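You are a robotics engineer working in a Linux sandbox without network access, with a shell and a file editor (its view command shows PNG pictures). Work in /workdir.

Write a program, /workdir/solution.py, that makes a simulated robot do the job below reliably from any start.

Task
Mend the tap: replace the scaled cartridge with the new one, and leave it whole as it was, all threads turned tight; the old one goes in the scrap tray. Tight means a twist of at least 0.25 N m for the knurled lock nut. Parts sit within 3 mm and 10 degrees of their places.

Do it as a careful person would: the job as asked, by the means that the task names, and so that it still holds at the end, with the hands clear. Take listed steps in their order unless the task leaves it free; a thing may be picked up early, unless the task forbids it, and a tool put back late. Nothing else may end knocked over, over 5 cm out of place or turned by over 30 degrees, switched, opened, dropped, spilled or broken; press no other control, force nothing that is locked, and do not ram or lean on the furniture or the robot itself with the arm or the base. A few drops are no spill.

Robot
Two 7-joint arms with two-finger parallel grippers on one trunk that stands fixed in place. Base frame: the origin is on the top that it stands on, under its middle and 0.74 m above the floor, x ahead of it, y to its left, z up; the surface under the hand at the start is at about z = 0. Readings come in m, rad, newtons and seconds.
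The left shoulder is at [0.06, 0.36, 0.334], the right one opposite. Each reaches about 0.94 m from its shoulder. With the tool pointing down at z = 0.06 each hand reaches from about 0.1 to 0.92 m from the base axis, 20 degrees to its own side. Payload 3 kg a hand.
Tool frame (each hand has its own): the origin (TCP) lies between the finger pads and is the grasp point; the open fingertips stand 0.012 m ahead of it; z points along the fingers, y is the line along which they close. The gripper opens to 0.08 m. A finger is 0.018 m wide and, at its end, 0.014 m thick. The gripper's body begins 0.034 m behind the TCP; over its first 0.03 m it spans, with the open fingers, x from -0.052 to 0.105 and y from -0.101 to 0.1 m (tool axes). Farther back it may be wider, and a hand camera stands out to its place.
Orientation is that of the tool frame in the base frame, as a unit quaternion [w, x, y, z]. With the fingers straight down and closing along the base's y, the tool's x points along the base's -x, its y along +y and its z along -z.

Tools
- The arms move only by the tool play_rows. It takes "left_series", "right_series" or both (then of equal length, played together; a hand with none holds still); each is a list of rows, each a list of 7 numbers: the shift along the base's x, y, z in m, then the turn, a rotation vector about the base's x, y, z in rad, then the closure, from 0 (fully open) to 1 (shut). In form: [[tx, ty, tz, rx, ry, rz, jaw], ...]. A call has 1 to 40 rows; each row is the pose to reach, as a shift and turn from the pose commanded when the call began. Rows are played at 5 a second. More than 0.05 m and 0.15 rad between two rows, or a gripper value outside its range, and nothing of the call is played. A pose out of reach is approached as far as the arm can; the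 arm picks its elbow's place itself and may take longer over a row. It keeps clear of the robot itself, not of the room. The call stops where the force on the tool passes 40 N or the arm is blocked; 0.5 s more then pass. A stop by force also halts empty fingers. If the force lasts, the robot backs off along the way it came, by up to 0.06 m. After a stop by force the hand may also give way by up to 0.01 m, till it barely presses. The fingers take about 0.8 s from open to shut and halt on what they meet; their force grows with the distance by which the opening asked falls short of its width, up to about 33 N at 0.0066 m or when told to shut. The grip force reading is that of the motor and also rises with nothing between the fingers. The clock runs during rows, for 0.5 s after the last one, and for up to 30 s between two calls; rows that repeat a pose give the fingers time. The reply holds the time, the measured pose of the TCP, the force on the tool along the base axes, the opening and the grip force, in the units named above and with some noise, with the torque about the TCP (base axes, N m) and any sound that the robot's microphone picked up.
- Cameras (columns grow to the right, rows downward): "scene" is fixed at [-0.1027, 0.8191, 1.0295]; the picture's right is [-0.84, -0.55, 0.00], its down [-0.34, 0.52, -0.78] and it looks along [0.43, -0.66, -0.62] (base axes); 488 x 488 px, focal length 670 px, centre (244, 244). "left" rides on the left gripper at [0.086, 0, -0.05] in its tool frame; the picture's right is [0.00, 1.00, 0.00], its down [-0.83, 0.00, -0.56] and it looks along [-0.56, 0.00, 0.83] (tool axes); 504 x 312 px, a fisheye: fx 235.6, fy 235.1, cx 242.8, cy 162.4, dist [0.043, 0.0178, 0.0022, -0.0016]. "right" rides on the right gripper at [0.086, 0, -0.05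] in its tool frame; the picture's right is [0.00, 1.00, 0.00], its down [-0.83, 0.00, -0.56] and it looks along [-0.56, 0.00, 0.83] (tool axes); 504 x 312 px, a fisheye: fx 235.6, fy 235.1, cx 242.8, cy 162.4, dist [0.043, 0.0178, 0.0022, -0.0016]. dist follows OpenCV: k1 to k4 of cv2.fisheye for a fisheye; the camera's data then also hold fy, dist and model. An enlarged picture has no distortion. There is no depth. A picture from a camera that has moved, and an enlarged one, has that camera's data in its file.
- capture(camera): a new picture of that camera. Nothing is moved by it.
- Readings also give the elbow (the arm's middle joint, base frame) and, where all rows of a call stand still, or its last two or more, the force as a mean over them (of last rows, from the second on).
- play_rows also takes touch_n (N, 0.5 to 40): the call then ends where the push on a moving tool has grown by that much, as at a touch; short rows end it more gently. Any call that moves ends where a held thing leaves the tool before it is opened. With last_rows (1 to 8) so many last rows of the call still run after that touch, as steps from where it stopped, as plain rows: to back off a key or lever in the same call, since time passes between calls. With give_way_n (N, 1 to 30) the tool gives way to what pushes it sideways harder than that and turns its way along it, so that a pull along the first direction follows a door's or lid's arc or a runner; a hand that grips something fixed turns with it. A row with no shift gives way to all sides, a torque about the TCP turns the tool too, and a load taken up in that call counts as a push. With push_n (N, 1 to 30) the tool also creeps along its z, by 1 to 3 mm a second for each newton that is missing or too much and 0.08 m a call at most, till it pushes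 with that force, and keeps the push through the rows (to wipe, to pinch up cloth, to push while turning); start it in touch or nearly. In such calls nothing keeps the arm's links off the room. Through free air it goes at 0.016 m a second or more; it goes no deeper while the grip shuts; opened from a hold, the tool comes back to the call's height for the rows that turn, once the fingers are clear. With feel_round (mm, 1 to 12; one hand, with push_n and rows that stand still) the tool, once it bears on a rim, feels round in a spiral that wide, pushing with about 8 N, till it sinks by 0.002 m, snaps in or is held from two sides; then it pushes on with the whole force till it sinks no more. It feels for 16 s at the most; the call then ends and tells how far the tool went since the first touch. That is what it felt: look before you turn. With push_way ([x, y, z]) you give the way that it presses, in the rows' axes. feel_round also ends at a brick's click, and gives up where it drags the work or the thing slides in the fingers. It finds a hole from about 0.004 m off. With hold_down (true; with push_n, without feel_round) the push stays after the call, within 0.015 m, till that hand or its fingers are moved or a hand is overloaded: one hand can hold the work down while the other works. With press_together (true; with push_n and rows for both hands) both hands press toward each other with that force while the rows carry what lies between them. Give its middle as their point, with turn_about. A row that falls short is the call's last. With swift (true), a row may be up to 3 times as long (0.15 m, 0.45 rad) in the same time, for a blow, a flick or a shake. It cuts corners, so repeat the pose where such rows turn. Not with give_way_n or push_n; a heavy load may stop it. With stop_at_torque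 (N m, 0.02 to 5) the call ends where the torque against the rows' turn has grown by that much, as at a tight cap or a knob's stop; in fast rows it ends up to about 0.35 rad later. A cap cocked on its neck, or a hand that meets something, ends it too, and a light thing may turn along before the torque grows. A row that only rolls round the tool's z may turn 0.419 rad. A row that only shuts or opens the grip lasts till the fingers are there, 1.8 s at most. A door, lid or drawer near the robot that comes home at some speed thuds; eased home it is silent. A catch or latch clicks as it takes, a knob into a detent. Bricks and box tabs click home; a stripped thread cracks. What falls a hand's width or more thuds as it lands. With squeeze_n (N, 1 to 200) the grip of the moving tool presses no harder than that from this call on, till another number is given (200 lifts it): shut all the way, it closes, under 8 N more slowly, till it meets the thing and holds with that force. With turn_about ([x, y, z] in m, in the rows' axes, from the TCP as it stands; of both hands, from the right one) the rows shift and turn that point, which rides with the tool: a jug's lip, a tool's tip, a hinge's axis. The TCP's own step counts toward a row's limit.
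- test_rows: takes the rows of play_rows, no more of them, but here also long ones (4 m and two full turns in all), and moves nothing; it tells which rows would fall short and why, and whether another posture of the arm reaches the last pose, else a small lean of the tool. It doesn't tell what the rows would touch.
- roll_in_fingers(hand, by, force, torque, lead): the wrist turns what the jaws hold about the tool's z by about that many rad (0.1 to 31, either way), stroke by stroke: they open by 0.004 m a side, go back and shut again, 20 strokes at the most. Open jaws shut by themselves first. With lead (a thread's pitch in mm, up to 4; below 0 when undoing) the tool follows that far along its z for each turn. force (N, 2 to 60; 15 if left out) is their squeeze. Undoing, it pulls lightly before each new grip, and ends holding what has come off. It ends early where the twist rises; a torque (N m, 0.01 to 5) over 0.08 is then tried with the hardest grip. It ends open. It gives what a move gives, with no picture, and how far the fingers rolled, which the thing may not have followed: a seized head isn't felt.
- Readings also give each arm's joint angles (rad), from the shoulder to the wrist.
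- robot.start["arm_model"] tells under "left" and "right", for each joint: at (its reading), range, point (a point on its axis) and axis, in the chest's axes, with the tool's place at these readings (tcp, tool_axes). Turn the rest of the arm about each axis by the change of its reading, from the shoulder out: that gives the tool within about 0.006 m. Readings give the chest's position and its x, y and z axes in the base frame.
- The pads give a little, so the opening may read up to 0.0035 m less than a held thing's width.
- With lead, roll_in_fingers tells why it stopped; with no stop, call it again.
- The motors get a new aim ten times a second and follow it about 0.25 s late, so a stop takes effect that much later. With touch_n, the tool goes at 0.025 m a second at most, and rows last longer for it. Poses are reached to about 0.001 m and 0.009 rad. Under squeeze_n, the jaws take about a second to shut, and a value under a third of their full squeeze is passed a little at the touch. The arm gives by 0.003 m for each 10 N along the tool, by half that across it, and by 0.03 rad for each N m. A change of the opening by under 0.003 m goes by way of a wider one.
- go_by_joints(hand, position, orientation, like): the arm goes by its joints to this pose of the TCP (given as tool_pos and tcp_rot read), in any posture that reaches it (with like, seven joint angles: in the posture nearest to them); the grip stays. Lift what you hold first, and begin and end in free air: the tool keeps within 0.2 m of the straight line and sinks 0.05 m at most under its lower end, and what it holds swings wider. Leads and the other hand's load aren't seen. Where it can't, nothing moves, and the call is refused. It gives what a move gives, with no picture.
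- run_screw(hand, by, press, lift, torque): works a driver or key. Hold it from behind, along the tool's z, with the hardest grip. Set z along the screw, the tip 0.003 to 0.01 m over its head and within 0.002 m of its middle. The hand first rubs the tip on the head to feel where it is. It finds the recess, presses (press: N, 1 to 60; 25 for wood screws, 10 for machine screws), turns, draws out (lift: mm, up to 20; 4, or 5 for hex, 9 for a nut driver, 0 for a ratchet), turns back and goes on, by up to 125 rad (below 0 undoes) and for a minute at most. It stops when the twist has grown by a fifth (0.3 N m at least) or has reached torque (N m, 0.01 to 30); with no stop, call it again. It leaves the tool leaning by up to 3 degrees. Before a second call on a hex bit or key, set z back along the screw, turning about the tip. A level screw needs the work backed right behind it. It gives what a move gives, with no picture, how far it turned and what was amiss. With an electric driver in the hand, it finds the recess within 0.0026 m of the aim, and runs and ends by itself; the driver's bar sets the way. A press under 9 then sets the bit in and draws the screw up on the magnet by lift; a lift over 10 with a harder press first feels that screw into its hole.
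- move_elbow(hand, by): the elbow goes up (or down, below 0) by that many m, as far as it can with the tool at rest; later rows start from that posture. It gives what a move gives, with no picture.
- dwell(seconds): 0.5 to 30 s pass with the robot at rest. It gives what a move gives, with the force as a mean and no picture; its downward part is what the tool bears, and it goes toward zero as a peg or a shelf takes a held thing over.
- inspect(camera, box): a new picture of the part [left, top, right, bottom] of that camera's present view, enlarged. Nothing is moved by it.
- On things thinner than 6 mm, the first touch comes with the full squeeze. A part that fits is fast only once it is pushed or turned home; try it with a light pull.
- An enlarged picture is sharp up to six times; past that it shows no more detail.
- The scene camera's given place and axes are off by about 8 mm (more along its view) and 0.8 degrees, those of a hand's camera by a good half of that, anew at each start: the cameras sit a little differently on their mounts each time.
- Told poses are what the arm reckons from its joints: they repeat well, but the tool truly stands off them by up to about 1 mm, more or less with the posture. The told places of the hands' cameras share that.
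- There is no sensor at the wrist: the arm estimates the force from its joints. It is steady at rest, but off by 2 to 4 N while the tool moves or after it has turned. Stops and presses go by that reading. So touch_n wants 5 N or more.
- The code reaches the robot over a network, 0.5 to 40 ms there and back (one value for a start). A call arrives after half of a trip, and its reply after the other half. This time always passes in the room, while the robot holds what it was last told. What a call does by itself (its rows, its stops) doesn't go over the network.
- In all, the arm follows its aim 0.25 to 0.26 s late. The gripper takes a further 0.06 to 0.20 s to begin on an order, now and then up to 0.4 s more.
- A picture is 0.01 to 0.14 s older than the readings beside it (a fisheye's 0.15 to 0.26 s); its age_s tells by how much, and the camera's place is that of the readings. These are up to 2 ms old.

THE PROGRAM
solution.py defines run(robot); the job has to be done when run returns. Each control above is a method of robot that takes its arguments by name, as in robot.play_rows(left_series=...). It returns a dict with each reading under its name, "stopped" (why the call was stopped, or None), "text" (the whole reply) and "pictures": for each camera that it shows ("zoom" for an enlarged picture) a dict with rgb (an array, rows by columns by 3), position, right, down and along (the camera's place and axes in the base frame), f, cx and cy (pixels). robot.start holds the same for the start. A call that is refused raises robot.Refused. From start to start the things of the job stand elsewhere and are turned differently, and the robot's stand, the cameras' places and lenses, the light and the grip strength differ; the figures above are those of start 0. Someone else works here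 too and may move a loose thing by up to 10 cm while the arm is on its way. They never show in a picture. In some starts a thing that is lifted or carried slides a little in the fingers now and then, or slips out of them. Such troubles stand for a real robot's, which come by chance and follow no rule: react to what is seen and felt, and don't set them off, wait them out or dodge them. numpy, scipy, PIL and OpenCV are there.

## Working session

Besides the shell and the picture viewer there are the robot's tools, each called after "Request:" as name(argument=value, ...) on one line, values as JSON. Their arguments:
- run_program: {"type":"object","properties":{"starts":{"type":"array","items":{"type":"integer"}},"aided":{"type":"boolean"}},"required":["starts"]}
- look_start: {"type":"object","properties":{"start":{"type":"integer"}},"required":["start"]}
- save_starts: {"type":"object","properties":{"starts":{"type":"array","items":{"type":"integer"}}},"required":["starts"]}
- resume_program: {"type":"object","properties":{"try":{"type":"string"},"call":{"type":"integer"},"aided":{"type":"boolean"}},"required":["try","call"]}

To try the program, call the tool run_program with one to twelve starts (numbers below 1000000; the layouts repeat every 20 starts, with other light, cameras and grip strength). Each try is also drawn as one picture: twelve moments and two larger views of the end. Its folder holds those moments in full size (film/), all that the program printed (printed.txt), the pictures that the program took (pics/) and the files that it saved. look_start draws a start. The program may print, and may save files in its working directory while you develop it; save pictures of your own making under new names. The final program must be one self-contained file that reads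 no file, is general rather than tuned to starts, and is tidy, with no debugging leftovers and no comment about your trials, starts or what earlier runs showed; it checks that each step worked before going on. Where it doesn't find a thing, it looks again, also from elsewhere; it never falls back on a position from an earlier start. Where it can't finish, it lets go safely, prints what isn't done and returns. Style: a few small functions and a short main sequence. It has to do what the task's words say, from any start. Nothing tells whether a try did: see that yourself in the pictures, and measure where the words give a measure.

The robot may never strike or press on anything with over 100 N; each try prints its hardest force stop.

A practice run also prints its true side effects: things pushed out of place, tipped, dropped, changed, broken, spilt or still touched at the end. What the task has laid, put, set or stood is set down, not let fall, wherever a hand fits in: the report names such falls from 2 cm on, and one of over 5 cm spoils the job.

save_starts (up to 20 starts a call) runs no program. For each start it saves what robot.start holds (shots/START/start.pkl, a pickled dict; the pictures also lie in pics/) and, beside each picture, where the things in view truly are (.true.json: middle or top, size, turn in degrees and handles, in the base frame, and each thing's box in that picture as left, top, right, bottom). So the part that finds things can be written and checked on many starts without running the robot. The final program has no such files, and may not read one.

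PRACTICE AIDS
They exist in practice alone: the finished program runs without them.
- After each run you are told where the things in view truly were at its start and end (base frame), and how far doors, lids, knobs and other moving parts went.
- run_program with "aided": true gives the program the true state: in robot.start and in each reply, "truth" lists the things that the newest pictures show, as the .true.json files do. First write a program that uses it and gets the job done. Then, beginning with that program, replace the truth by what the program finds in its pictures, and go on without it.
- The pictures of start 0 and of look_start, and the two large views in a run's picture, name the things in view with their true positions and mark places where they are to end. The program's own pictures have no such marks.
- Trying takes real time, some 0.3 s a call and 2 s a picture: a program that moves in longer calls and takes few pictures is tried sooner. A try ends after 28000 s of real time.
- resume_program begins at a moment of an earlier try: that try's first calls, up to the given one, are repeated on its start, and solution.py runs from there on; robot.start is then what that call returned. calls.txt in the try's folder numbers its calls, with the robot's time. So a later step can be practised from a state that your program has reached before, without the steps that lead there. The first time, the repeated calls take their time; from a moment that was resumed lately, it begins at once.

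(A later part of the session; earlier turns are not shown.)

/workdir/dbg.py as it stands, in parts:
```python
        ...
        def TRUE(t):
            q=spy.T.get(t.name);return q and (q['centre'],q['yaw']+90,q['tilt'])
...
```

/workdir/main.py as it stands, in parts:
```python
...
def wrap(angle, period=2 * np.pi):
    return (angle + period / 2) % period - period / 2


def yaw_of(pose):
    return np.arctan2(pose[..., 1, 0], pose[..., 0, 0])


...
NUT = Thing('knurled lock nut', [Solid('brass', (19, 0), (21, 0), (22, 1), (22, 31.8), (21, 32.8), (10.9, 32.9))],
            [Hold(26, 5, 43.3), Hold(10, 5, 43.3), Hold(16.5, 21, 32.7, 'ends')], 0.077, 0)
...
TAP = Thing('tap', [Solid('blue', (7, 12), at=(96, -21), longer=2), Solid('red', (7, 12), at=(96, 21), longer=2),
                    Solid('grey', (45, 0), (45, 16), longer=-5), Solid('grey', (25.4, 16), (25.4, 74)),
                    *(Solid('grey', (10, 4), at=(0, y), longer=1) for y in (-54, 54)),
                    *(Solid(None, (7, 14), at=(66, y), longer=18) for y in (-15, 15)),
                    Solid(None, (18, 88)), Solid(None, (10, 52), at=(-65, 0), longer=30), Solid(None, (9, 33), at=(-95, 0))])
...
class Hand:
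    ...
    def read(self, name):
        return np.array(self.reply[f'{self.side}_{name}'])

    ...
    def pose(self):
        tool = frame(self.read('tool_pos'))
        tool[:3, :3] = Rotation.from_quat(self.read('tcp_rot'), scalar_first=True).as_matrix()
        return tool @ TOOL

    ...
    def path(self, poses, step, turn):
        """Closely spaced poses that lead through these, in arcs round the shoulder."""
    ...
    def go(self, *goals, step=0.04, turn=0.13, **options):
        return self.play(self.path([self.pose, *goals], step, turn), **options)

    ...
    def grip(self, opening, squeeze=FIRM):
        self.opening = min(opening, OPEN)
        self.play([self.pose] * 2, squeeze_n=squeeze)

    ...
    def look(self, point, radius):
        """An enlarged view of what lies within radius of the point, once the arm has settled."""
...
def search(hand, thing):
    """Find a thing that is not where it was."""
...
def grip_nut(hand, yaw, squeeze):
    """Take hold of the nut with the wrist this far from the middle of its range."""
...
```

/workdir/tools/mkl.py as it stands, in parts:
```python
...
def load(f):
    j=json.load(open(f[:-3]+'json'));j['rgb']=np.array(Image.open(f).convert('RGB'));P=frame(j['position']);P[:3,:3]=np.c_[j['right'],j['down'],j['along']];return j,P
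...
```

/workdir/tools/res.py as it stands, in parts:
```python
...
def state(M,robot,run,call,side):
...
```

```bash
cd /workdir && sed -n 125,172p runs/046_start122/log.txt | cut -c1-330; echo; grep -n -B2 -A1 "twist" runs/046_start126/log.txt | cut -c1-300; echo;  grep -n -B2 -A1 "twist" runs/046_start120/log.txt | cut -c1-300; echo; grep -h "fingers rolled" runs/04[56]_*/log.txt | cut -c1-200
```

```text
   put knurled lock nut [ 0.1 -0.   0.2] [ 1.8 -3.9 -4.9]
  443 confirm knurled lock nut 0.34 shift [0.3 0.  0. ] yaw 0.0 tilt 0.0 | err [ 0.3 -0.8 -0. ] yaw 5 tilt 0
STEP tighten knurled lock nut 443 588.1
  446 confirm scrap tray 0.38 shift [ 0.8 -0.7  0. ] yaw 0.0 tilt 0.0 | err [-0.3 -1.9 -0.2] yaw 0 tilt 0
  447 confirm scaled cartridge 0.36 shift [ 0.6 -0.7  0. ] yaw -0.9 tilt 0.0 | err [-0.1 -1.7 -0.7] yaw 2 tilt 0
  448 confirm heat limit ring 0.52 shift [ 0.7 -0.5  0. ] yaw 0.0 tilt 0.0 | err [ 0.1 -1.7 -0.6] yaw -0 tilt 0
  449 confirm dome cover 0.31 shift [ 0.5 -0.4  0. ] yaw 0.0 tilt 0.0 | err [-0.1 -0.8 -0.3] yaw -0 tilt 0
  450 confirm stem adapter 0.44 shift [ 0.5 -0.2  0. ] yaw 0.0 tilt 0.0 | err [-0.2 -1.6 -0.1] yaw -0 tilt 0
  451 confirm tap lever 0.36 shift [ 0.8 -1.1  0. ] yaw -1.2 tilt 0.0 | err [ 0.5 -2.2  0.3] yaw -1 tilt 0
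  454 confirm knurled lock nut 0.34 shift [-0.2  0.   0. ] yaw 0.0 tilt 0.0 | err [ 0.1 -0.8 -0. ] yaw 5 tilt 0
   ~~ 468 614.5 knurled lock nut in hand [ -0.2   1.   12.5 -63.7   0. ] -> [ -0.2  -0.7  12.4 -64.7   0. ] at [0.375, 0.1, 0.097]
   !! 496 ['stopped: the force on the tool passed its limit at 40 N (the readings are from after the stop); the commanded pose is now the measured one', 'fingers rolled: 1.868', 'strokes: 2']
   twist ([0.375, 0.1, 0.093], -25.0, 0)
   !! 501 ['stopped: the force on the tool passed its limit at 40 N (the readings are from after the stop); the commanded pose is now the measured one', 'fingers rolled: 1.1', 'strokes: 2']
   twist ([0.375, 0.1, 0.093], -32.0, 0)
   !! 506 ['fingers rolled: 3.002', 'strokes: 2']
   twist ([0.375, 0.1, 0.093], -38.0, 0)
   !! 513 ['stopped: the force on the tool passed its limit at 40 N (the readings are from after the stop); the commanded pose is now the measured one', 'fingers rolled: 0.367', 'strokes: 1']
   twist ([0.375, 0.1, 0.093], -38.0, 0)
   !! 520 ['stopped: the force on the tool passed its limit at 40 N (the readings are from after the stop); the commanded pose is now the measured one', 'fingers rolled: 0.82', 'strokes: 1']
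   twist ([0.375, 0.1, 0.093], -38.0, 0)
   !! 527 ['stopped: the force on the tool passed its limit at 40 N (the readings are from after the stop); the commanded pose is now the measured one', 'fingers rolled: 1.1', 'strokes: 2']
   ~~ 527 728.2 knurled lock nut in hand [ 1.3 -0.1 16.9 52.6  0. ] -> [ -0.9  -0.8  18.5 123.9   0. ] at [0.375, 0.1, 0.093]
   twist ([0.375, 0.1, 0.093], -39.0, 0)
  531 confirm knurled lock nut 0.29 shift [ 0.3 -0.2  0. ] yaw 0.0 tilt 0.0 | err [ 0.3 -1.1  0.5] yaw 39 tilt 0
knurled lock nut: it did not get tight
STEP tighten knurled lock nut 531 732.0
  535 confirm scrap tray 0.38 shift [-0.6  0.5  0. ] yaw -0.1 tilt 0.0 | err [-0.9 -1.4 -0.2] yaw -0 tilt 0
  536 confirm scaled cartridge 0.35 shift [-0.5  0.2  0. ] yaw 0.1 tilt 0.0 | err [-0.6 -1.5 -0.7] yaw 2 tilt 0
  537 confirm heat limit ring 0.52 shift [-0.8  0.1  0. ] yaw 0.0 tilt 0.0 | err [-0.7 -1.6 -0.6] yaw -0 tilt 0
  538 confirm dome cover 0.32 shift [-0.7 -0.1  0. ] yaw 0.0 tilt 0.0 | err [-0.8 -0.9 -0.3] yaw -0 tilt 0
  539 confirm stem adapter 0.43 shift [-0.7  0.1  0. ] yaw -0.0 tilt 0.0 | err [-0.8 -1.5 -0.1] yaw -0 tilt 0
  540 confirm tap lever 0.38 shift [-1.   0.7  0. ] yaw 0.2 tilt 0.0 | err [-0.5 -1.5  0.3] yaw -1 tilt 0
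   kinds [0.36 0.   0.31]  549 examine knurled lock nut 0.36 shift [-0.2  0.1  0. ] yaw 0.0 tilt 0.0 | err [ 0.1 -1.   0.5] yaw 39 tilt 0
  552 confirm knurled lock nut 0.33 shift [ 0.4 -0.1  0. ] yaw 0.0 tilt 0.0 | err [ 0.4 -1.1  0.5] yaw 39 tilt 0
   !! 566 ['fingers rolled: 2.112', 'strokes: 3', 'stopped: the twist at the wrist rose to the torque asked for']
   twist ([0.375, 0.1, 0.093], -39.0, 0)
   !! 573 ['stopped: the force on the tool passed its limit at 40 N (the readings are from after the stop); the commanded pose is now the measured one', 'fingers rolled: 0.716', 'strokes: 2']
   twist ([0.375, 0.1, 0.093], -39.0, 0)
   !! 578 ['fingers rolled: 0.524', 'strokes: 2', 'stopped: the twist at the wrist rose to the torque asked for']
   twist ([0.375, 0.1, 0.093], -39.0, 0)
   !! 585 ['fingers rolled: 1.728', 'strokes: 4', 'stopped: the twist at the wrist rose to the torque asked for']
   twist ([0.375, 0.1, 0.093], -41.0, 0)
  589 confirm knurled lock nut 0.30 shift [ 0.5 -0.2  0. ] yaw 0.0 tilt 0.0 | err [ 0.5 -1.1  0.5] yaw 41 tilt 0
STEP put_on heat limit ring 589 869.7
  592 confirm scrap tray 0.37 shift [-0.  -0.4 -0. ] yaw -0.0 tilt 0.0 | err [-0.9 -1.7 -0.2] yaw -0 tilt 0
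  593 confirm scaled cartridge 0.34 shift [ 0.1 -0.1  0. ] yaw -0.1 tilt 0.0 | err [-0.5 -1.6 -0.7] yaw 2 tilt 0
  594 confirm heat limit ring 0.52 shift [ 0.2 -0.1  0. ] yaw 0.0 tilt 0.0 | err [-0.5 -1.7 -0.6] yaw -0 tilt 0

146-   !! 524 ['fingers rolled: 3.002', 'strokes: 4']
147-   ** 524 736.1 knurled lock nut LOST [0.325, 0.2, 0.094] -20.0 -> [0.325, 0.2, 0.093] -123.0 tilt 0
148:   twist ([0.325, 0.2, 0.093], -33.0, 0)
149:   !! 531 ['fingers rolled: 0.017', 'strokes: 2', 'stopped: the twist at the wrist rose to the torque asked for']
150:   twist ([0.325, 0.2, 0.093], -33.0, 0)
151:   !! 538 ['fingers rolled: 0.0', 'strokes: 2', 'stopped: the twist at the wrist rose to the torque asked for']
152:   twist ([0.325, 0.2, 0.093], -34.0, 0)
153-  542 confirm knurled lock nut 0.32 shift [ 0.7 -0.   0. ] yaw 0.0 tilt 0.0 | err [-0.3  0.7  0.5] yaw 34 tilt 0

131-  443 confirm tap lever 0.42 shift [0.4 0.4 0. ] yaw -0.2 tilt 0.0 | err [-0.5  1.4  0.3] yaw -1 tilt 0
132-  446 confirm knurled lock nut 0.35 shift [ 0.2 -0.2  0. ] yaw 0.0 tilt 0.0 | err [ 0.3  0.  -0. ] yaw -2 tilt 0
133:   !! 485 ['fingers rolled: 1.484', 'strokes: 3', 'stopped: the twist at the wrist rose to the torque asked for']
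134-   ** 485 687.4 knurled lock nut LOST [0.325, 0.05, 0.094] -1.0 -> [0.325, 0.05, 0.093] -100.0 tilt 0
135:   twist ([0.325, 0.05, 0.093], -10.0, 0)
136-   !! 492 ['stopped: the force on the tool passed its limit at 40 N (the readings are from after the stop); the commanded pose is now the measured one', 'fingers rolled: 1.466', 'strokes: 2']
137:   twist ([0.325, 0.05, 0.093], -11.0, 0)
138:   !! 499 ['fingers rolled: 0.035', 'strokes: 2', 'stopped: the twist at the wrist rose to the torque asked for']
139:   twist ([0.325, 0.05, 0.093], -11.0, 0)
140:   !! 503 ['fingers rolled: 2.478', 'strokes: 4', 'stopped: the twist at the wrist rose to the torque asked for']
141:   twist ([0.325, 0.05, 0.093], -13.0, 0)
142-  507 confirm knurled lock nut 0.33 shift [0.3 0.  0. ] yaw 0.0 tilt 0.0 | err [0.3 0.  0.5] yaw 13 tilt 0

   !! 516 ['fingers rolled: 1.484', 'strokes: 3', 'stopped: the twist at the wrist rose to the torque asked for']
   !! 523 ['fingers rolled: 0.017', 'strokes: 2', 'stopped: the twist at the wrist rose to the torque asked for']
   !! 507 ['fingers rolled: 1.885', 'strokes: 3', 'stopped: the twist at the wrist rose to the torque asked for']
   !! 514 ['fingers rolled: 0.017', 'strokes: 2', 'stopped: the twist at the wrist rose to the torque asked for']
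   !! 497 ['fingers rolled: 2.059', 'strokes: 3', 'stopped: the twist at the wrist rose to the torque asked for']
   !! 502 ['fingers rolled: 0.017', 'strokes: 2', 'stopped: the twist at the wrist rose to the torque asked for']
   !! 568 ['fingers rolled: 1.99', 'strokes: 3', 'stopped: the twist at the wrist rose to the torque asked for']
   !! 572 ['fingers rolled: 0.017', 'strokes: 2', 'stopped: the twist at the wrist rose to the torque asked for']
   !! 515 ['fingers rolled: 2.356', 'strokes: 3', 'stopped: the twist at the wrist rose to the torque asked for']
   !! 522 ['fingers rolled: 0.035', 'strokes: 2', 'stopped: the twist at the wrist rose to the torque asked for']
   !! 495 ['fingers rolled: 1.501', 'strokes: 3', 'stopped: the twist at the wrist rose to the torque asked for']
   !! 502 ['fingers rolled: 0.017', 'strokes: 2', 'stopped: the twist at the wrist rose to the torque asked for']
   !! 525 ['fingers rolled: 2.059', 'strokes: 3', 'stopped: the twist at the wrist rose to the torque asked for']
   !! 532 ['fingers rolled: 0.017', 'strokes: 2', 'stopped: the twist at the wrist rose to the torque asked for']
   !! 490 ['fingers rolled: 1.71', 'strokes: 3', 'stopped: the twist at the wrist rose to the torque asked for']
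   !! 497 ['fingers rolled: 0.017', 'strokes: 2', 'stopped: the twist at the wrist rose to the torque asked for']
   !! 496 ['fingers rolled: 1.484', 'strokes: 3', 'stopped: the twist at the wrist rose to the torque asked for']
   !! 501 ['fingers rolled: 0.035', 'strokes: 2', 'stopped: the twist at the wrist rose to the torque asked for']
   !! 505 ['fingers rolled: 2.705', 'strokes: 3', 'stopped: the twist at the wrist rose to the torque asked for']
   !! 512 ['fingers rolled: 0.035', 'strokes: 2', 'stopped: the twist at the wrist rose to the torque asked for']
   !! 568 ['fingers rolled: 1.868', 'strokes: 3', 'stopped: the twist at the wrist rose to the torque asked for']
   !! 574 ['fingers rolled: 0.017', 'strokes: 2', 'stopped: the twist at the wrist rose to the torque asked for']
   !! 542 ['fingers rolled: 1.606', 'strokes: 3', 'stopped: the twist at the wrist rose to the torque asked for']
   !! 547 ['fingers rolled: 0.017', 'strokes: 2', 'stopped: the twist at the wrist rose to the torque asked for']
   !! 485 ['fingers rolled: 1.484', 'strokes: 3', 'stopped: the twist at the wrist rose to the torque asked for']
   !! 492 ['stopped: the force on the tool passed its limit at 40 N (the readings are from after the stop); the commanded pose is now the measured one', 'fingers rolled: 1.466', 'strokes: 2']
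   !! 499 ['fingers rolled: 0.035', 'strokes: 2', 'stopped: the twist at the wrist rose to the torque asked for']
   !! 503 ['fingers rolled: 2.478', 'strokes: 4', 'stopped: the twist at the wrist rose to the torque asked for']
   !! 522 ['fingers rolled: 1.606', 'strokes: 3', 'stopped: the twist at the wrist rose to the torque asked for']
   !! 529 ['fingers rolled: 0.017', 'strokes: 2', 'stopped: the twist at the wrist rose to the torque asked for']
   !! 496 ['stopped: the force on the tool passed its limit at 40 N (the readings are from after the stop); the commanded pose is now the measured one', 'fingers rolled: 1.868', 'strokes: 2']
   !! 501 ['stopped: the force on the tool passed its limit at 40 N (the readings are from after the stop); the commanded pose is now the measured one', 'fingers rolled: 1.1', 'strokes: 2']
   !! 506 ['fingers rolled: 3.002', 'strokes: 2']
   !! 513 ['stopped: the force on the tool passed its limit at 40 N (the readings are from after the stop); the commanded pose is now the measured one', 'fingers rolled: 0.367', 'strokes: 1']
   !! 520 ['stopped: the force on the tool passed its limit at 40 N (the readings are from after the stop); the commanded pose is now the measured one', 'fingers rolled: 0.82', 'strokes: 1']
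   !! 527 ['stopped: the force on the tool passed its limit at 40 N (the readings are from after the stop); the commanded pose is now the measured one', 'fingers rolled: 1.1', 'strokes: 2']
   !! 566 ['fingers rolled: 2.112', 'strokes: 3', 'stopped: the twist at the wrist rose to the torque asked for']
   !! 573 ['stopped: the force on the tool passed its limit at 40 N (the readings are from after the stop); the commanded pose is now the measured one', 'fingers rolled: 0.716', 'strokes: 2']
   !! 578 ['fingers rolled: 0.524', 'strokes: 2', 'stopped: the twist at the wrist rose to the torque asked for']
   !! 585 ['fingers rolled: 1.728', 'strokes: 4', 'stopped: the twist at the wrist rose to the torque asked for']
   !! 524 ['fingers rolled: 2.007', 'strokes: 3', 'stopped: the twist at the wrist rose to the torque asked for']
   !! 531 ['fingers rolled: 0.017', 'strokes: 2', 'stopped: the twist at the wrist rose to the torque asked for']
   !! 506 ['fingers rolled: 1.868', 'strokes: 3', 'stopped: the twist at the wrist rose to the torque asked for']
   !! 511 ['fingers rolled: 0.035', 'strokes: 2', 'stopped: the twist at the wrist rose to the torque asked for']
   !! 528 ['fingers rolled: 2.356', 'strokes: 3', 'stopped: the twist at the wrist rose to the torque asked for']
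   !! 532 ['fingers rolled: 0.14', 'strokes: 2', 'stopped: the twist at the wrist rose to the torque asked for']
   !! 524 ['fingers rolled: 3.002', 'strokes: 4']
   !! 531 ['fingers rolled: 0.017', 'strokes: 2', 'stopped: the twist at the wrist rose to the torque asked for']
   !! 538 ['fingers rolled: 0.0', 'strokes: 2', 'stopped: the twist at the wrist rose to the torque asked for']
```

```bash
cd /workdir && ls runs/046_start122 | grep -v fit_; grep FINAL runs/046_start122/log.txt runs/046_start126/log.txt | cut -c1-900; sed -n 485,500p runs/046_start122/calls.txt; cat runs/046_start122/printed.txt | head
```

```text
__pycache__
calls.txt
film
film.png
log.txt
pics
printed.txt
prog.py
solution.py
runs/046_start122/log.txt:FINAL {'new cartridge': ([0.373, 0.1, 0.102], -91.0, 0), 'tap lever': ([0.349, 0.1, 0.14], -90.0, 1), 'dome cover': ([0.375, 0.1, 0.1], -90.0, 0), 'leaflet': ([0.616, 0.113, 0.133], -102.0, 0), 'scrap tray': ([0.365, -0.2, 0.015], -90.0, 0), 'heat limit ring': ([0.375, 0.1, 0.114], -90.0, 0), 'stem adapter': ([0.375, 0.1, 0.132], -91.0, 0), 'knurled lock nut': ([0.375, 0.1, 0.093], -131.0, 0), 'scaled cartridge': ([0.363, -0.201, 0.041], -90.0, 0), 'thrust ring': ([0.375, 0.1, 0.102], -90.0, 0)}
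runs/046_start126/log.txt:FINAL {'new cartridge': ([0.323, 0.201, 0.102], -91.0, 0), 'tap lever': ([0.3, 0.2, 0.141], -90.0, 0), 'dome cover': ([0.325, 0.2, 0.1], -89.0, 0), 'leaflet': ([0.6, 0.277, 0.133], -85.0, 0), 'scrap tray': ([0.315, -0.1, 0.015], -90.0, 0), 'heat limit ring': ([0.325, 0.201, 0.114], -90.0, 0), 'stem adapter': ([0.325, 0.201, 0.132], -90.0, 0), 'scaled cartridge': ([0.313, -0.101, 0.041], -90.0, 0), 'knurled lock nut': ([0.325, 0.2, 0.093], -124.0, 0), 'thrust ring': ([0.325, 0.201, 0.102], -90.0, 0)}
485 645.5 s play_rows
486 646.2 s play_rows
487 646.9 s play_rows
488 648.4 s play_rows
489 652.9 s play_rows
490 654.2 s play_rows
491 655.9 s play_rows
492 656.6 s play_rows
493 657.4 s play_rows
494 658.1 s play_rows
495 659.7 s play_rows
496 665.6 s roll_in_fingers
497 666.5 s play_rows
498 668.6 s play_rows
499 669.3 s play_rows
500 670.9 s play_rows
```

```bash
cd /workdir && grep -n "roll_in" runs/046_start123/calls.txt runs/046_start126/calls.txt; sed -n 532,543p runs/046_start123/calls.txt >/dev/null; cat src/*.py > main.py
cat > solution.py <<'E'
import sys; sys.path.insert(0,'/workdir'); sys.path.insert(0,'/workdir/tools')
import dbg,res,numpy as np
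def exp(M,robot):
    hand=res.state(M,robot,'046_start122',489,'left')
    hand.look(M.NUT.place,0.04)
    start=M.grip_nut(hand,0.7-0.8*hand.sign,M.FIRM)
    print('joints',hand.read('joint angles'),'grip',hand.read('gripper_force'))
    y0=M.yaw_of(hand.pose)
    for k in range(1,55):
        d=np.radians(3)
        hand.reply=robot.play_rows(**{hand.side+'_series':[[0,0,-d/2/np.pi*.0015,0,0,-d,1]]*4})
        print(k,'cmd',-3*k,'hand %.2f'%np.degrees(M.wrap(M.yaw_of(hand.pose)-y0)),'nut',M.TRUE(M.NUT)[1],'mom',hand.read('moment'),'F',hand.read('wrist_force'),'w',hand.read('width'),hand.reply['stopped'])
def run(robot): dbg.go(robot,exp)
E
```

```text
runs/046_start123/calls.txt:524:524 741.4 s roll_in_fingers
runs/046_start123/calls.txt:531:531 759.4 s roll_in_fingers
runs/046_start126/calls.txt:524:524 736.1 s roll_in_fingers
runs/046_start126/calls.txt:531:531 756.8 s roll_in_fingers
runs/046_start126/calls.txt:538:538 774.6 s roll_in_fingers
```

Request:
resume_program(try="046_start122", call=489, aided=true)

```text
start 122: the program ran to its end; ended at 731 s after 62 calls; force stops 0; side effects: hk lock nut is still touched; picture: runs/047_start122/film.png
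truly, at the start (base frame, m): new cartridge middle [0.153, -0.087, 0.037], turned -29.0 degrees; tap lever middle [0.349, 0.1, 0.14], turned -90.0 degrees; dome cover middle [0.375, 0.1, 0.1], turned -90.0 degrees; scrap top [0.365, -0.2, 0.004], turned -90.0 degrees; leaflet middle [0.616, 0.113, 0.133], turned -102.0 degrees; scrap tray middle [0.365, -0.2, 0.015], turned -90.0 degrees
truly, at the end (base frame, m): new cartridge middle [0.373, 0.1, 0.102], turned -91.0 degrees; thrust ring middle [0.375, 0.1, 0.102], turned -91.0 degrees; heat limit ring middle [0.24, -0.139, 0.005], turned -90.0 degrees; stem adapter middle [0.34, -0.039, 0.011], turned -90.0 degrees; tap lever middle [0.373, 0.301, 0.012], turned -91.0 degrees; knurled lock nut middle [0.375, 0.1, 0.093], turned -129.0 degrees; dome cover middle [0.22, 0.0, 0.026], turned -90.0 degrees; scaled cartridge middle [0.363, -0.201, 0.041], turned -90.0 degrees; scrap top [0.365, -0.2, 0.004], turned -90.0 degrees; leaflet middle [0.616, 0.113, 0.133], turned -102.0 degrees; scrap tray middle [0.365, -0.2, 0.015], turned -90.0 degrees
truly, parts that move: tool box lid turns from 0 (shut) to 105 (open) degrees: -0 at the start, -0 to -0 on the way, -0 at the end
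```

```bash
cd /workdir && grep -v '~~\|\*\*' runs/047_start122/log.txt | cut -c1-200
```

```text
joints [-0.777  0.428  1.325  2.637 -0.855  0.569 -0.278] grip 36.7
1 cmd -3 hand -2.59 nut 87.0 mom [ 0.06 -0.18  0.02] F [ 3.  -1.3  4.3] w 0.0437 None
2 cmd -6 hand -5.75 nut 84.0 mom [ 0.   -0.23 -0.02] F [ 4.  -2.7  5.3] w 0.0437 None
3 cmd -9 hand -8.60 nut 81.0 mom [ 0.13 -0.31 -0.02] F [ 2.8 -2.6  3.1] w 0.0437 None
4 cmd -12 hand -11.77 nut 78.0 mom [ 0.33  0.05 -0.28] F [ 4.2 -2.   5. ] w 0.0437 None
5 cmd -15 hand -14.63 nut 75.0 mom [ 0.17 -0.18 -0.09] F [ 3.3 -2.3  4.4] w 0.0437 None
6 cmd -18 hand -17.66 nut 72.0 mom [ 0.26  0.2  -0.2 ] F [ 4.5 -2.4  6.3] w 0.0437 None
7 cmd -21 hand -20.77 nut 69.0 mom [ 0.16 -0.06 -0.12] F [ 6.3 -1.6  4.1] w 0.0437 None
8 cmd -24 hand -23.92 nut 66.0 mom [ 0.17  0.12 -0.16] F [ 4.4 -0.5  6.3] w 0.0437 None
9 cmd -27 hand -26.50 nut 63.0 mom [ 0.07 -0.23 -0.1 ] F [ 2.6 -1.1  5.3] w 0.0437 None
10 cmd -30 hand -29.74 nut 60.0 mom [ 0.3   0.14 -0.16] F [ 4.1 -2.7  5.7] w 0.0437 None
11 cmd -33 hand -32.86 nut 57.0 mom [ 0.16 -0.26 -0.19] F [ 1.2 -1.9  4.5] w 0.0437 None
12 cmd -36 hand -36.09 nut 54.0 mom [ 0.19 -0.02 -0.09] F [ 4.7 -3.5  4. ] w 0.0437 None
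13 cmd -39 hand -38.76 nut 51.0 mom [ 0.04 -0.05 -0.07] F [ 4.1 -3.3  5.6] w 0.0437 None
14 cmd -42 hand -41.83 nut 48.0 mom [ 0.24  0.16 -0.19] F [ 5.  -2.4  6.1] w 0.0437 None
15 cmd -45 hand -44.92 nut 45.0 mom [-0.05 -0.22 -0.22] F [ 3.8 -1.2  4.9] w 0.0437 None
16 cmd -48 hand -47.64 nut 42.0 mom [ 0.17 -0.35 -0.11] F [ 2.2 -1.6  4.1] w 0.0437 None
17 cmd -51 hand -50.68 nut 39.0 mom [ 0.3  -0.05 -0.02] F [ 3.9 -0.8  6.1] w 0.0437 None
18 cmd -54 hand -54.09 nut 36.0 mom [ 0.02 -0.16 -0.02] F [ 4.3 -0.6  4.7] w 0.0437 None
19 cmd -57 hand -56.74 nut 33.0 mom [-0.12 -0.17 -0.17] F [3.9 0.2 4.9] w 0.0437 None
20 cmd -60 hand -59.82 nut 30.0 mom [ 0.13 -0.23 -0.26] F [3.8 0.1 4. ] w 0.0437 None
21 cmd -63 hand -62.90 nut 27.0 mom [ 0.21 -0.21 -0.18] F [ 3.4 -1.2  6.1] w 0.0437 None
22 cmd -66 hand -65.94 nut 24.0 mom [ 0.   -0.43 -0.19] F [ 2.  -0.6  6.9] w 0.0437 None
23 cmd -69 hand -68.75 nut 21.0 mom [ 0.16 -0.4  -0.23] F [ 2.9 -3.2  7. ] w 0.0437 None
24 cmd -72 hand -71.89 nut 18.0 mom [ 0.33 -0.18 -0.19] F [ 4.8 -2.8  6. ] w 0.0437 None
25 cmd -75 hand -74.89 nut 15.0 mom [-0.02 -0.48 -0.19] F [ 3.1 -0.3  6.1] w 0.0437 None
26 cmd -78 hand -78.02 nut 12.0 mom [ 0.2  -0.08 -0.24] F [ 5.2 -2.7  4.5] w 0.0437 None
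27 cmd -81 hand -80.89 nut 9.0 mom [ 0.23 -0.43 -0.18] F [ 4.5 -4.9  6.6] w 0.0437 None
28 cmd -84 hand -83.88 nut 6.0 mom [-0.47 -0.28 -0.16] F [3.3 1.1 7.7] w 0.0437 None
29 cmd -87 hand -86.86 nut 3.0 mom [-0.36  0.02 -0.18] F [4.5 3.  7.4] w 0.0437 None
30 cmd -90 hand -89.72 nut 0.0 mom [ 0.17 -0.22 -0.15] F [3.5 1.1 7. ] w 0.0437 None
31 cmd -93 hand -93.05 nut -3.0 mom [-0.1  -0.31 -0.18] F [ 5.2 -3.7  4.5] w 0.0437 None
32 cmd -96 hand -95.80 nut -6.0 mom [ 0.16 -0.19 -0.11] F [3.5 0.1 7.2] w 0.0437 None
33 cmd -99 hand -98.78 nut -9.0 mom [ 0.51 -0.22 -0.15] F [ 5.8 -4.   7.6] w 0.0437 None
34 cmd -102 hand -101.77 nut -12.0 mom [ 0.57 -0.15 -0.17] F [ 4.4 -2.6  6.5] w 0.0437 None
35 cmd -105 hand -104.66 nut -15.0 mom [ 0.25 -0.4  -0.19] F [ 4.1 -3.5  5.1] w 0.0437 None
36 cmd -108 hand -107.90 nut -18.0 mom [ 0.06 -0.38 -0.19] F [ 3.1 -2.5  4.8] w 0.0437 None
37 cmd -111 hand -110.70 nut -21.0 mom [ 0.23 -0.08 -0.32] F [ 4.6 -1.3  5.4] w 0.0437 None
38 cmd -114 hand -113.60 nut -23.0 mom [ 0.2  -0.24 -0.15] F [ 4.  -1.   5.2] w 0.0437 None
39 cmd -117 hand -116.66 nut -26.0 mom [ 0.4  -0.07 -0.21] F [ 4.8 -2.8  5.2] w 0.0437 None
40 cmd -120 hand -119.38 nut -28.0 mom [-0.04 -0.13  0.21] F [ 3.1 -0.7  5.5] w 0.0437 None
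41 cmd -123 hand -122.25 nut -29.0 mom [ 0.28 -0.18 -0.05] F [ 0.4 -0.2  6.1] w 0.0437 None
42 cmd -126 hand -125.37 nut -29.0 mom [-0.08 -0.16 -0.02] F [2.1 2.2 6.8] w 0.0435 None
43 cmd -129 hand -128.99 nut -29.0 mom [ 0.33 -0.39 -0.06] F [1.6 0.2 5.6] w 0.043 None
44 cmd -132 hand -131.78 nut -29.0 mom [ 0.17 -0.22 -0.23] F [ 4.  -1.3  5.9] w 0.0426 None
45 cmd -135 hand -134.36 nut -29.0 mom [ 0.09 -0.35  0.22] F [2.4 0.4 5.2] w 0.0422 None
46 cmd -138 hand -137.12 nut -32.0 mom [ 0.28 -0.28  0.35] F [1.2 2.1 5.5] w 0.0422 None
47 cmd -141 hand -139.89 nut -35.0 mom [ 0.29 -0.08  0.27] F [2.6 1.6 5.8] w 0.0422 None
48 cmd -144 hand -142.71 nut -37.0 mom [ 0.02 -0.25  0.61] F [2.1 2.9 6.1] w 0.0422 None
49 cmd -147 hand -145.79 nut -38.0 mom [ 0.12 -0.45  0.33] F [ 1.1 -0.1  5.6] w 0.0424 None
50 cmd -150 hand -149.17 nut -38.0 mom [ 0.01 -0.25  0.18] F [2.1 0.  5.2] w 0.0428 None
51 cmd -153 hand -151.84 nut -39.0 mom [ 0.   -0.17  0.27] F [ 2.7 -0.4  5.1] w 0.0433 None
52 cmd -156 hand -154.93 nut -39.0 mom [-0.02 -0.01  0.46] F [4.5 1.3 4.9] w 0.0435 None
53 cmd -159 hand -158.24 nut -39.0 mom [ 0.04 -0.15  0.09] F [1.6 2.  6.4] w 0.0437 None
54 cmd -162 hand -160.87 nut -39.0 mom [ 0.22 -0.36  0.35] F [ 2.4 -0.1  5.1] w 0.0437 None
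TIME 135 {'dwell': (1, 2), 'inspect': (1, 1), 'play_rows': (60, 132)}
FINAL {'new cartridge': ([0.373, 0.1, 0.102], -91.0, 0), 'tap lever': ([0.373, 0.301, 0.012], -91.0, 0), 'dome cover': ([0.22, 0.0, 0.026], -90.0, 0), 'leaflet': ([0.616, 0.113, 0.133], -102.0, 0), 's
```

```bash
cd /workdir
for r in runs/04[56]_*; do echo -n "$r "; grep -A14 "STEP tighten" $r/log.txt | grep -m1 "confirm knurled" | sed 's/.*| err .* yaw/yaw/' | tr '\n' ' '; grep "roll_in" $r/calls.txt | awk '{printf "%s ",$1}'; python - <<E
import pickle,glob
fs=sorted(glob.glob('$r/fit_*.pkl'))
for f in fs:
    d=pickle.load(open(f,'rb'))
    if d['tag']=='in hand' and 'nut' in d['name']:
        r=d['read'];print('grip L',r['left_gripper_force'],'R',r['right_gripper_force'],'w',r['left_width'],r['right_width'],end=' ');break
E
grep "   twist" $r/log.txt | sed 's/.*\], //;s/, .*//' | tr '\n' ' '; echo; done
```

```text
runs/045_start108 yaw -2 tilt 0 516 523 grip L 0.0 R 27.0 w 0.08 0.0437 -14.0 -14.0 
runs/045_start109 yaw -2 tilt 0 507 514 grip L 0.0 R 42.5 w 0.08 0.0437 -9.0 -13.0 
runs/045_start110 yaw -2 tilt 0 497 502 grip L 0.0 R 32.3 w 0.08 0.0437 -3.0 -13.0 
runs/045_start111 yaw -1 tilt 0 568 572 grip L 0.1 R 44.7 w 0.08 0.0437 -10.0 -11.0 
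runs/045_start112 yaw -9 tilt 0 515 522 grip L 0.1 R 33.8 w 0.08 0.0434 -1.0 -6.0 
runs/045_start113 yaw -4 tilt 0 495 502 grip L 0.1 R 28.1 w 0.0799 0.0437 2.0 -9.0 
runs/045_start114 yaw -4 tilt 0 525 532 grip L 0.0 R 38.5 w 0.0799 0.0436 -2.0 -9.0 
runs/045_start115 yaw -4 tilt 0 490 497 grip L 39.3 R 0.0 w 0.0437 0.0799 -3.0 -5.0 
runs/045_start116 yaw -1 tilt 0 496 501 grip L 0.1 R 33.1 w 0.08 0.0437 -9.0 -11.0 
runs/046_start117 yaw -2 tilt 0 505 512 grip L 0.1 R 34.2 w 0.08 0.0437 -9.0 -9.0 
runs/046_start118 yaw -2 tilt 0 568 574 grip L 0.0 R 28.1 w 0.08 0.0438 -3.0 -10.0 
runs/046_start119 yaw -2 tilt 0 542 547 grip L 0.1 R 27.4 w 0.0801 0.0437 -10.0 -12.0 
runs/046_start120 yaw -2 tilt 0 485 492 499 503 grip L 34.0 R 0.1 w 0.0437 0.08 -10.0 -11.0 -11.0 -13.0 
runs/046_start121 yaw -2 tilt 0 522 529 grip L 0.1 R 26.1 w 0.0801 0.0437 -10.0 -12.0 
runs/046_start122 yaw 5 tilt 0 496 501 506 513 520 527 566 573 578 585 grip L 36.8 R 0.0 w 0.0437 0.08 -25.0 -32.0 -38.0 -38.0 -38.0 -39.0 -39.0 -39.0 -39.0 -41.0 
runs/046_start123 yaw -11 tilt 0 524 531 grip L 0.0 R 38.2 w 0.08 0.0435 -1.0 -3.0 
runs/046_start124 yaw 1 tilt 0 506 511 grip L 0.0 R 31.1 w 0.0799 0.0437 -14.0 -12.0 
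runs/046_start125 yaw -2 tilt 0 528 532 grip L 0.1 R 32.3 w 0.0801 0.0438 -11.0 -9.0 
runs/046_start126 yaw 18 tilt 0 524 531 538 grip L 0.0 R 33.5 w 0.0799 0.0436 -33.0 -33.0 -34.0 
```

```bash
cd /workdir && for r in 045_start115:490 046_start121:522 045_start111:568; do n=${r#*:}; sed -n "$((n-9)),${n}p" runs/${r%:*}/calls.txt | tr '\n' ';'; echo; done
cat > solution.py <<'E'
import sys; sys.path.insert(0,'/workdir'); sys.path.insert(0,'/workdir/tools')
import dbg,res,numpy as np,os,glob
def exp(M,robot):
    st=os.getcwd().split('_start')[-1]
    side='left' if robot.start['left_tool_pos'][2]<.2 else 'right'
    print(os.getcwd(),side)
    run={'left':'045_start115'}.get(side) or ('046_start121' if robot.start['time_s']<770 else '045_start111')
    hand=res.state(M,robot,run,480,side)
    hand.look(M.TAP.pose[:3,3]+(0,0,.09),0.04)
    start=M.grip_nut(hand,1.2-0.8*hand.sign,M.FIRM)
    print('joints',hand.read('joint angles'),'grip',hand.read('gripper_force'))
    y0=M.yaw_of(hand.pose)
    for k in range(1,60):
        d=np.radians(3)
        hand.reply=robot.play_rows(**{hand.side+'_series':[[0,0,-d/2/np.pi*.0015,0,0,-d,1]]*1})
        print(k,'cmd',-3*k,'lag %.2f'%(3*k+np.degrees(M.wrap(M.yaw_of(hand.pose)-y0))),'nut',M.TRUE(M.NUT)[1],'mom',hand.read('moment')[2],'F',hand.read('wrist_force'),'w',hand.read('width'),hand.reply['stopped'])
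    hand.grip(.06);print(M.TRUE(M.NUT))
def run(robot): dbg.go(robot,exp)
E
```

```text
481 633.3 s play_rows;482 635.0 s play_rows;483 639.5 s play_rows;484 640.6 s play_rows;485 642.4 s play_rows;486 643.1 s play_rows;487 643.8 s play_rows;488 644.5 s play_rows;489 645.9 s play_rows;490 662.5 s roll_in_fingers;
513 745.0 s play_rows;514 746.6 s play_rows;515 751.9 s play_rows;516 754.0 s play_rows;517 757.0 s play_rows;518 757.7 s play_rows;519 758.5 s play_rows;520 759.2 s play_rows;521 760.9 s play_rows;522 776.1 s roll_in_fingers;
559 769.0 s play_rows;560 771.0 s play_rows;561 775.5 s play_rows;562 777.3 s play_rows;563 780.2 s play_rows;564 781.0 s play_rows;565 781.7 s play_rows;566 782.5 s play_rows;567 784.1 s play_rows;568 800.8 s roll_in_fingers;
```

Request:
resume_program(try="045_start115", call=483, aided=true)

```text
start 115: the program ran to its end; ended at 690 s after 68 calls; force stops 0; side effects: none; picture: runs/048_start115/film.png
truly, at the start (base frame, m): new cartridge middle [0.23, -0.123, 0.037], turned -17.0 degrees; tap lever middle [0.299, -0.1, 0.14], turned -90.0 degrees; dome cover middle [0.325, -0.1, 0.1], turned -90.0 degrees; scrap top [0.269, -0.325, 0.004], turned -70.0 degrees; leaflet middle [0.548, -0.223, 0.133], turned -86.0 degrees; scrap tray middle [0.269, -0.325, 0.015], turned -70.0 degrees
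truly, at the end (base frame, m): new cartridge middle [0.324, -0.1, 0.102], turned -90.0 degrees; thrust ring middle [0.325, -0.1, 0.102], turned -91.0 degrees; heat limit ring middle [0.2, 0.04, 0.005], turned -90.0 degrees; stem adapter middle [0.28, 0.04, 0.011], turned -89.0 degrees; knurled lock nut middle [0.325, -0.1, 0.093], turned -108.0 degrees; dome cover middle [0.48, 0.12, 0.026], turned -90.0 degrees; scaled cartridge middle [0.268, -0.323, 0.041], turned -89.0 degrees; scrap top [0.269, -0.325, 0.004], turned -70.0 degrees; leaflet middle [0.548, -0.223, 0.133], turned -86.0 degrees; scrap tray middle [0.269, -0.325, 0.015], turned -70.0 degrees
truly, parts that move: tool box lid turns from 0 (shut) to 105 (open) degrees: -0 at the start, -0 to -0 on the way, -0 at the end
```

Request:
resume_program(try="046_start121", call=515, aided=true)

```text
start 121: the program ran to its end; ended at 808 s after 68 calls; force stops 0; side effects: none; picture: runs/049_start121/film.png
truly, at the start (base frame, m): new cartridge middle [0.449, 0.026, 0.037], turned -134.0 degrees; tap lever middle [0.349, 0.15, 0.14], turned -90.0 degrees; dome cover middle [0.375, 0.15, 0.1], turned -90.0 degrees; scrap top [0.284, -0.076, 0.004], turned 127.0 degrees; leaflet middle [0.622, 0.068, 0.133], turned -96.0 degrees; tool box lid middle [0.664, 0.67, 0.167], turned to -0.0 degrees (shut 0.0, open 105.0); tool box middle [0.665, 0.67, 0.062], turned -87.0 degrees
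truly, at the end (base frame, m): new cartridge middle [0.374, 0.15, 0.102], turned -90.0 degrees; thrust ring middle [0.376, 0.15, 0.102], turned -91.0 degrees; heat limit ring middle [0.38, -0.019, 0.005], turned -90.0 degrees; stem adapter middle [0.2, 0.1, 0.011], turned -90.0 degrees; tap lever middle [0.474, -0.28, 0.012], turned -90.0 degrees; knurled lock nut middle [0.375, 0.15, 0.093], turned -102.0 degrees; dome cover middle [0.339, 0.301, 0.026], turned -90.0 degrees; scaled cartridge middle [0.282, -0.076, 0.041], turned -90.0 degrees; scrap top [0.284, -0.076, 0.004], turned 127.0 degrees; leaflet middle [0.622, 0.068, 0.133], turned -96.0 degrees; scrap tray middle [0.284, -0.076, 0.015], turned 127.0 degrees; tool box lid middle [0.664, 0.67, 0.167], turned to -0.0 degrees (shut 0.0, open 105.0)
truly, parts that move: tool box lid turns from 0 (shut) to 105 (open) degrees: -0 at the start, -0 to -0 on the way, -0 at the end
```

Request:
resume_program(try="045_start111", call=561, aided=true)

```text
start 111: the program ran to its end; ended at 832 s after 68 calls; force stops 0; side effects: none; picture: runs/050_start111/film.png
truly, at the start (base frame, m): new cartridge middle [0.288, -0.081, 0.037], turned -49.0 degrees; tap lever middle [0.249, 0.05, 0.14], turned -90.0 degrees; dome cover middle [0.275, 0.05, 0.1], turned -90.0 degrees; scrap top [0.179, 0.006, 0.004], turned 97.0 degrees; tool box lid middle [0.564, 0.57, 0.167], turned to -0.0 degrees (shut 0.0, open 105.0); leaflet middle [0.504, 0.086, 0.133], turned -75.0 degrees; tool box middle [0.565, 0.57, 0.062], turned -87.0 degrees
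truly, at the end (base frame, m): new cartridge middle [0.274, 0.05, 0.102], turned -91.0 degrees; thrust ring middle [0.276, 0.051, 0.102], turned -172.0 degrees; stem adapter middle [0.259, 0.2, 0.011], turned -90.0 degrees; tap lever middle [0.474, -0.279, 0.012], turned -90.0 degrees; knurled lock nut middle [0.275, 0.05, 0.093], turned -105.0 degrees; dome cover middle [0.36, -0.199, 0.026], turned -90.0 degrees; scaled cartridge middle [0.179, 0.001, 0.041], turned -90.0 degrees; scrap top [0.179, 0.006, 0.004], turned 97.0 degrees; scrap tray middle [0.179, 0.006, 0.015], turned 97.0 degrees; leaflet middle [0.504, 0.086, 0.133], turned -75.0 degrees; tool box lid middle [0.564, 0.57, 0.167], turned to -0.0 degrees (shut 0.0, open 105.0); tool box middle [0.565, 0.57, 0.062], turned -87.0 degrees
truly, parts that move: tool box lid turns from 0 (shut) to 105 (open) degrees: -0 at the start, -0 to -0 on the way, -0 at the end
```

```bash
cd /workdir && cat > tools/curve.py <<'E'
import sys,re,glob,numpy as np,cv2
rows=[]
for run in sys.argv[1:]:
    f=glob.glob(f'/workdir/runs/{run}*/log.txt')[0];t=open(f).read()
    d=np.array(re.findall(r'cmd (\S+) lag (\S+) nut (\S+) mom (\S+) F .* w (\S+) ',t),float)
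    im=np.full((300,1200,3),255,np.uint8);x=np.linspace(20,1180,len(d))
    for v in np.arange(-.5,.76,.25): y=int(190-v*220);cv2.line(im,(0,y),(1200,y),(220,)*3);cv2.putText(im,'%.2f'%v,(0,y),0,.35,(0,0,0))
    for y,c in((190-d[:,3]*220,(0,0,255)),(190-np.radians(d[:,1])/.03*220,(0,160,0)),(290-(d[:,4]-.042)*30000,(255,0,0))):
        cv2.polylines(im,[np.int32(np.c_[x,y])],False,c,1,16)
    for xx,n in zip(x,d[:,2]): cv2.putText(im,'%d'%n,(int(xx)-8,12),0,.3,(0,0,0))
    cv2.putText(im,f[14:]+' '+re.search(r'grip \S+',t)[0]+' stops %d'%t.count('limit at'),(100,40),0,.5,(0,0,0));rows.append(im)
cv2.imwrite('/tmp/curve.png',np.vstack(rows))
E
python tools/curve.py 048 049 050
```

```text
(no output)
```

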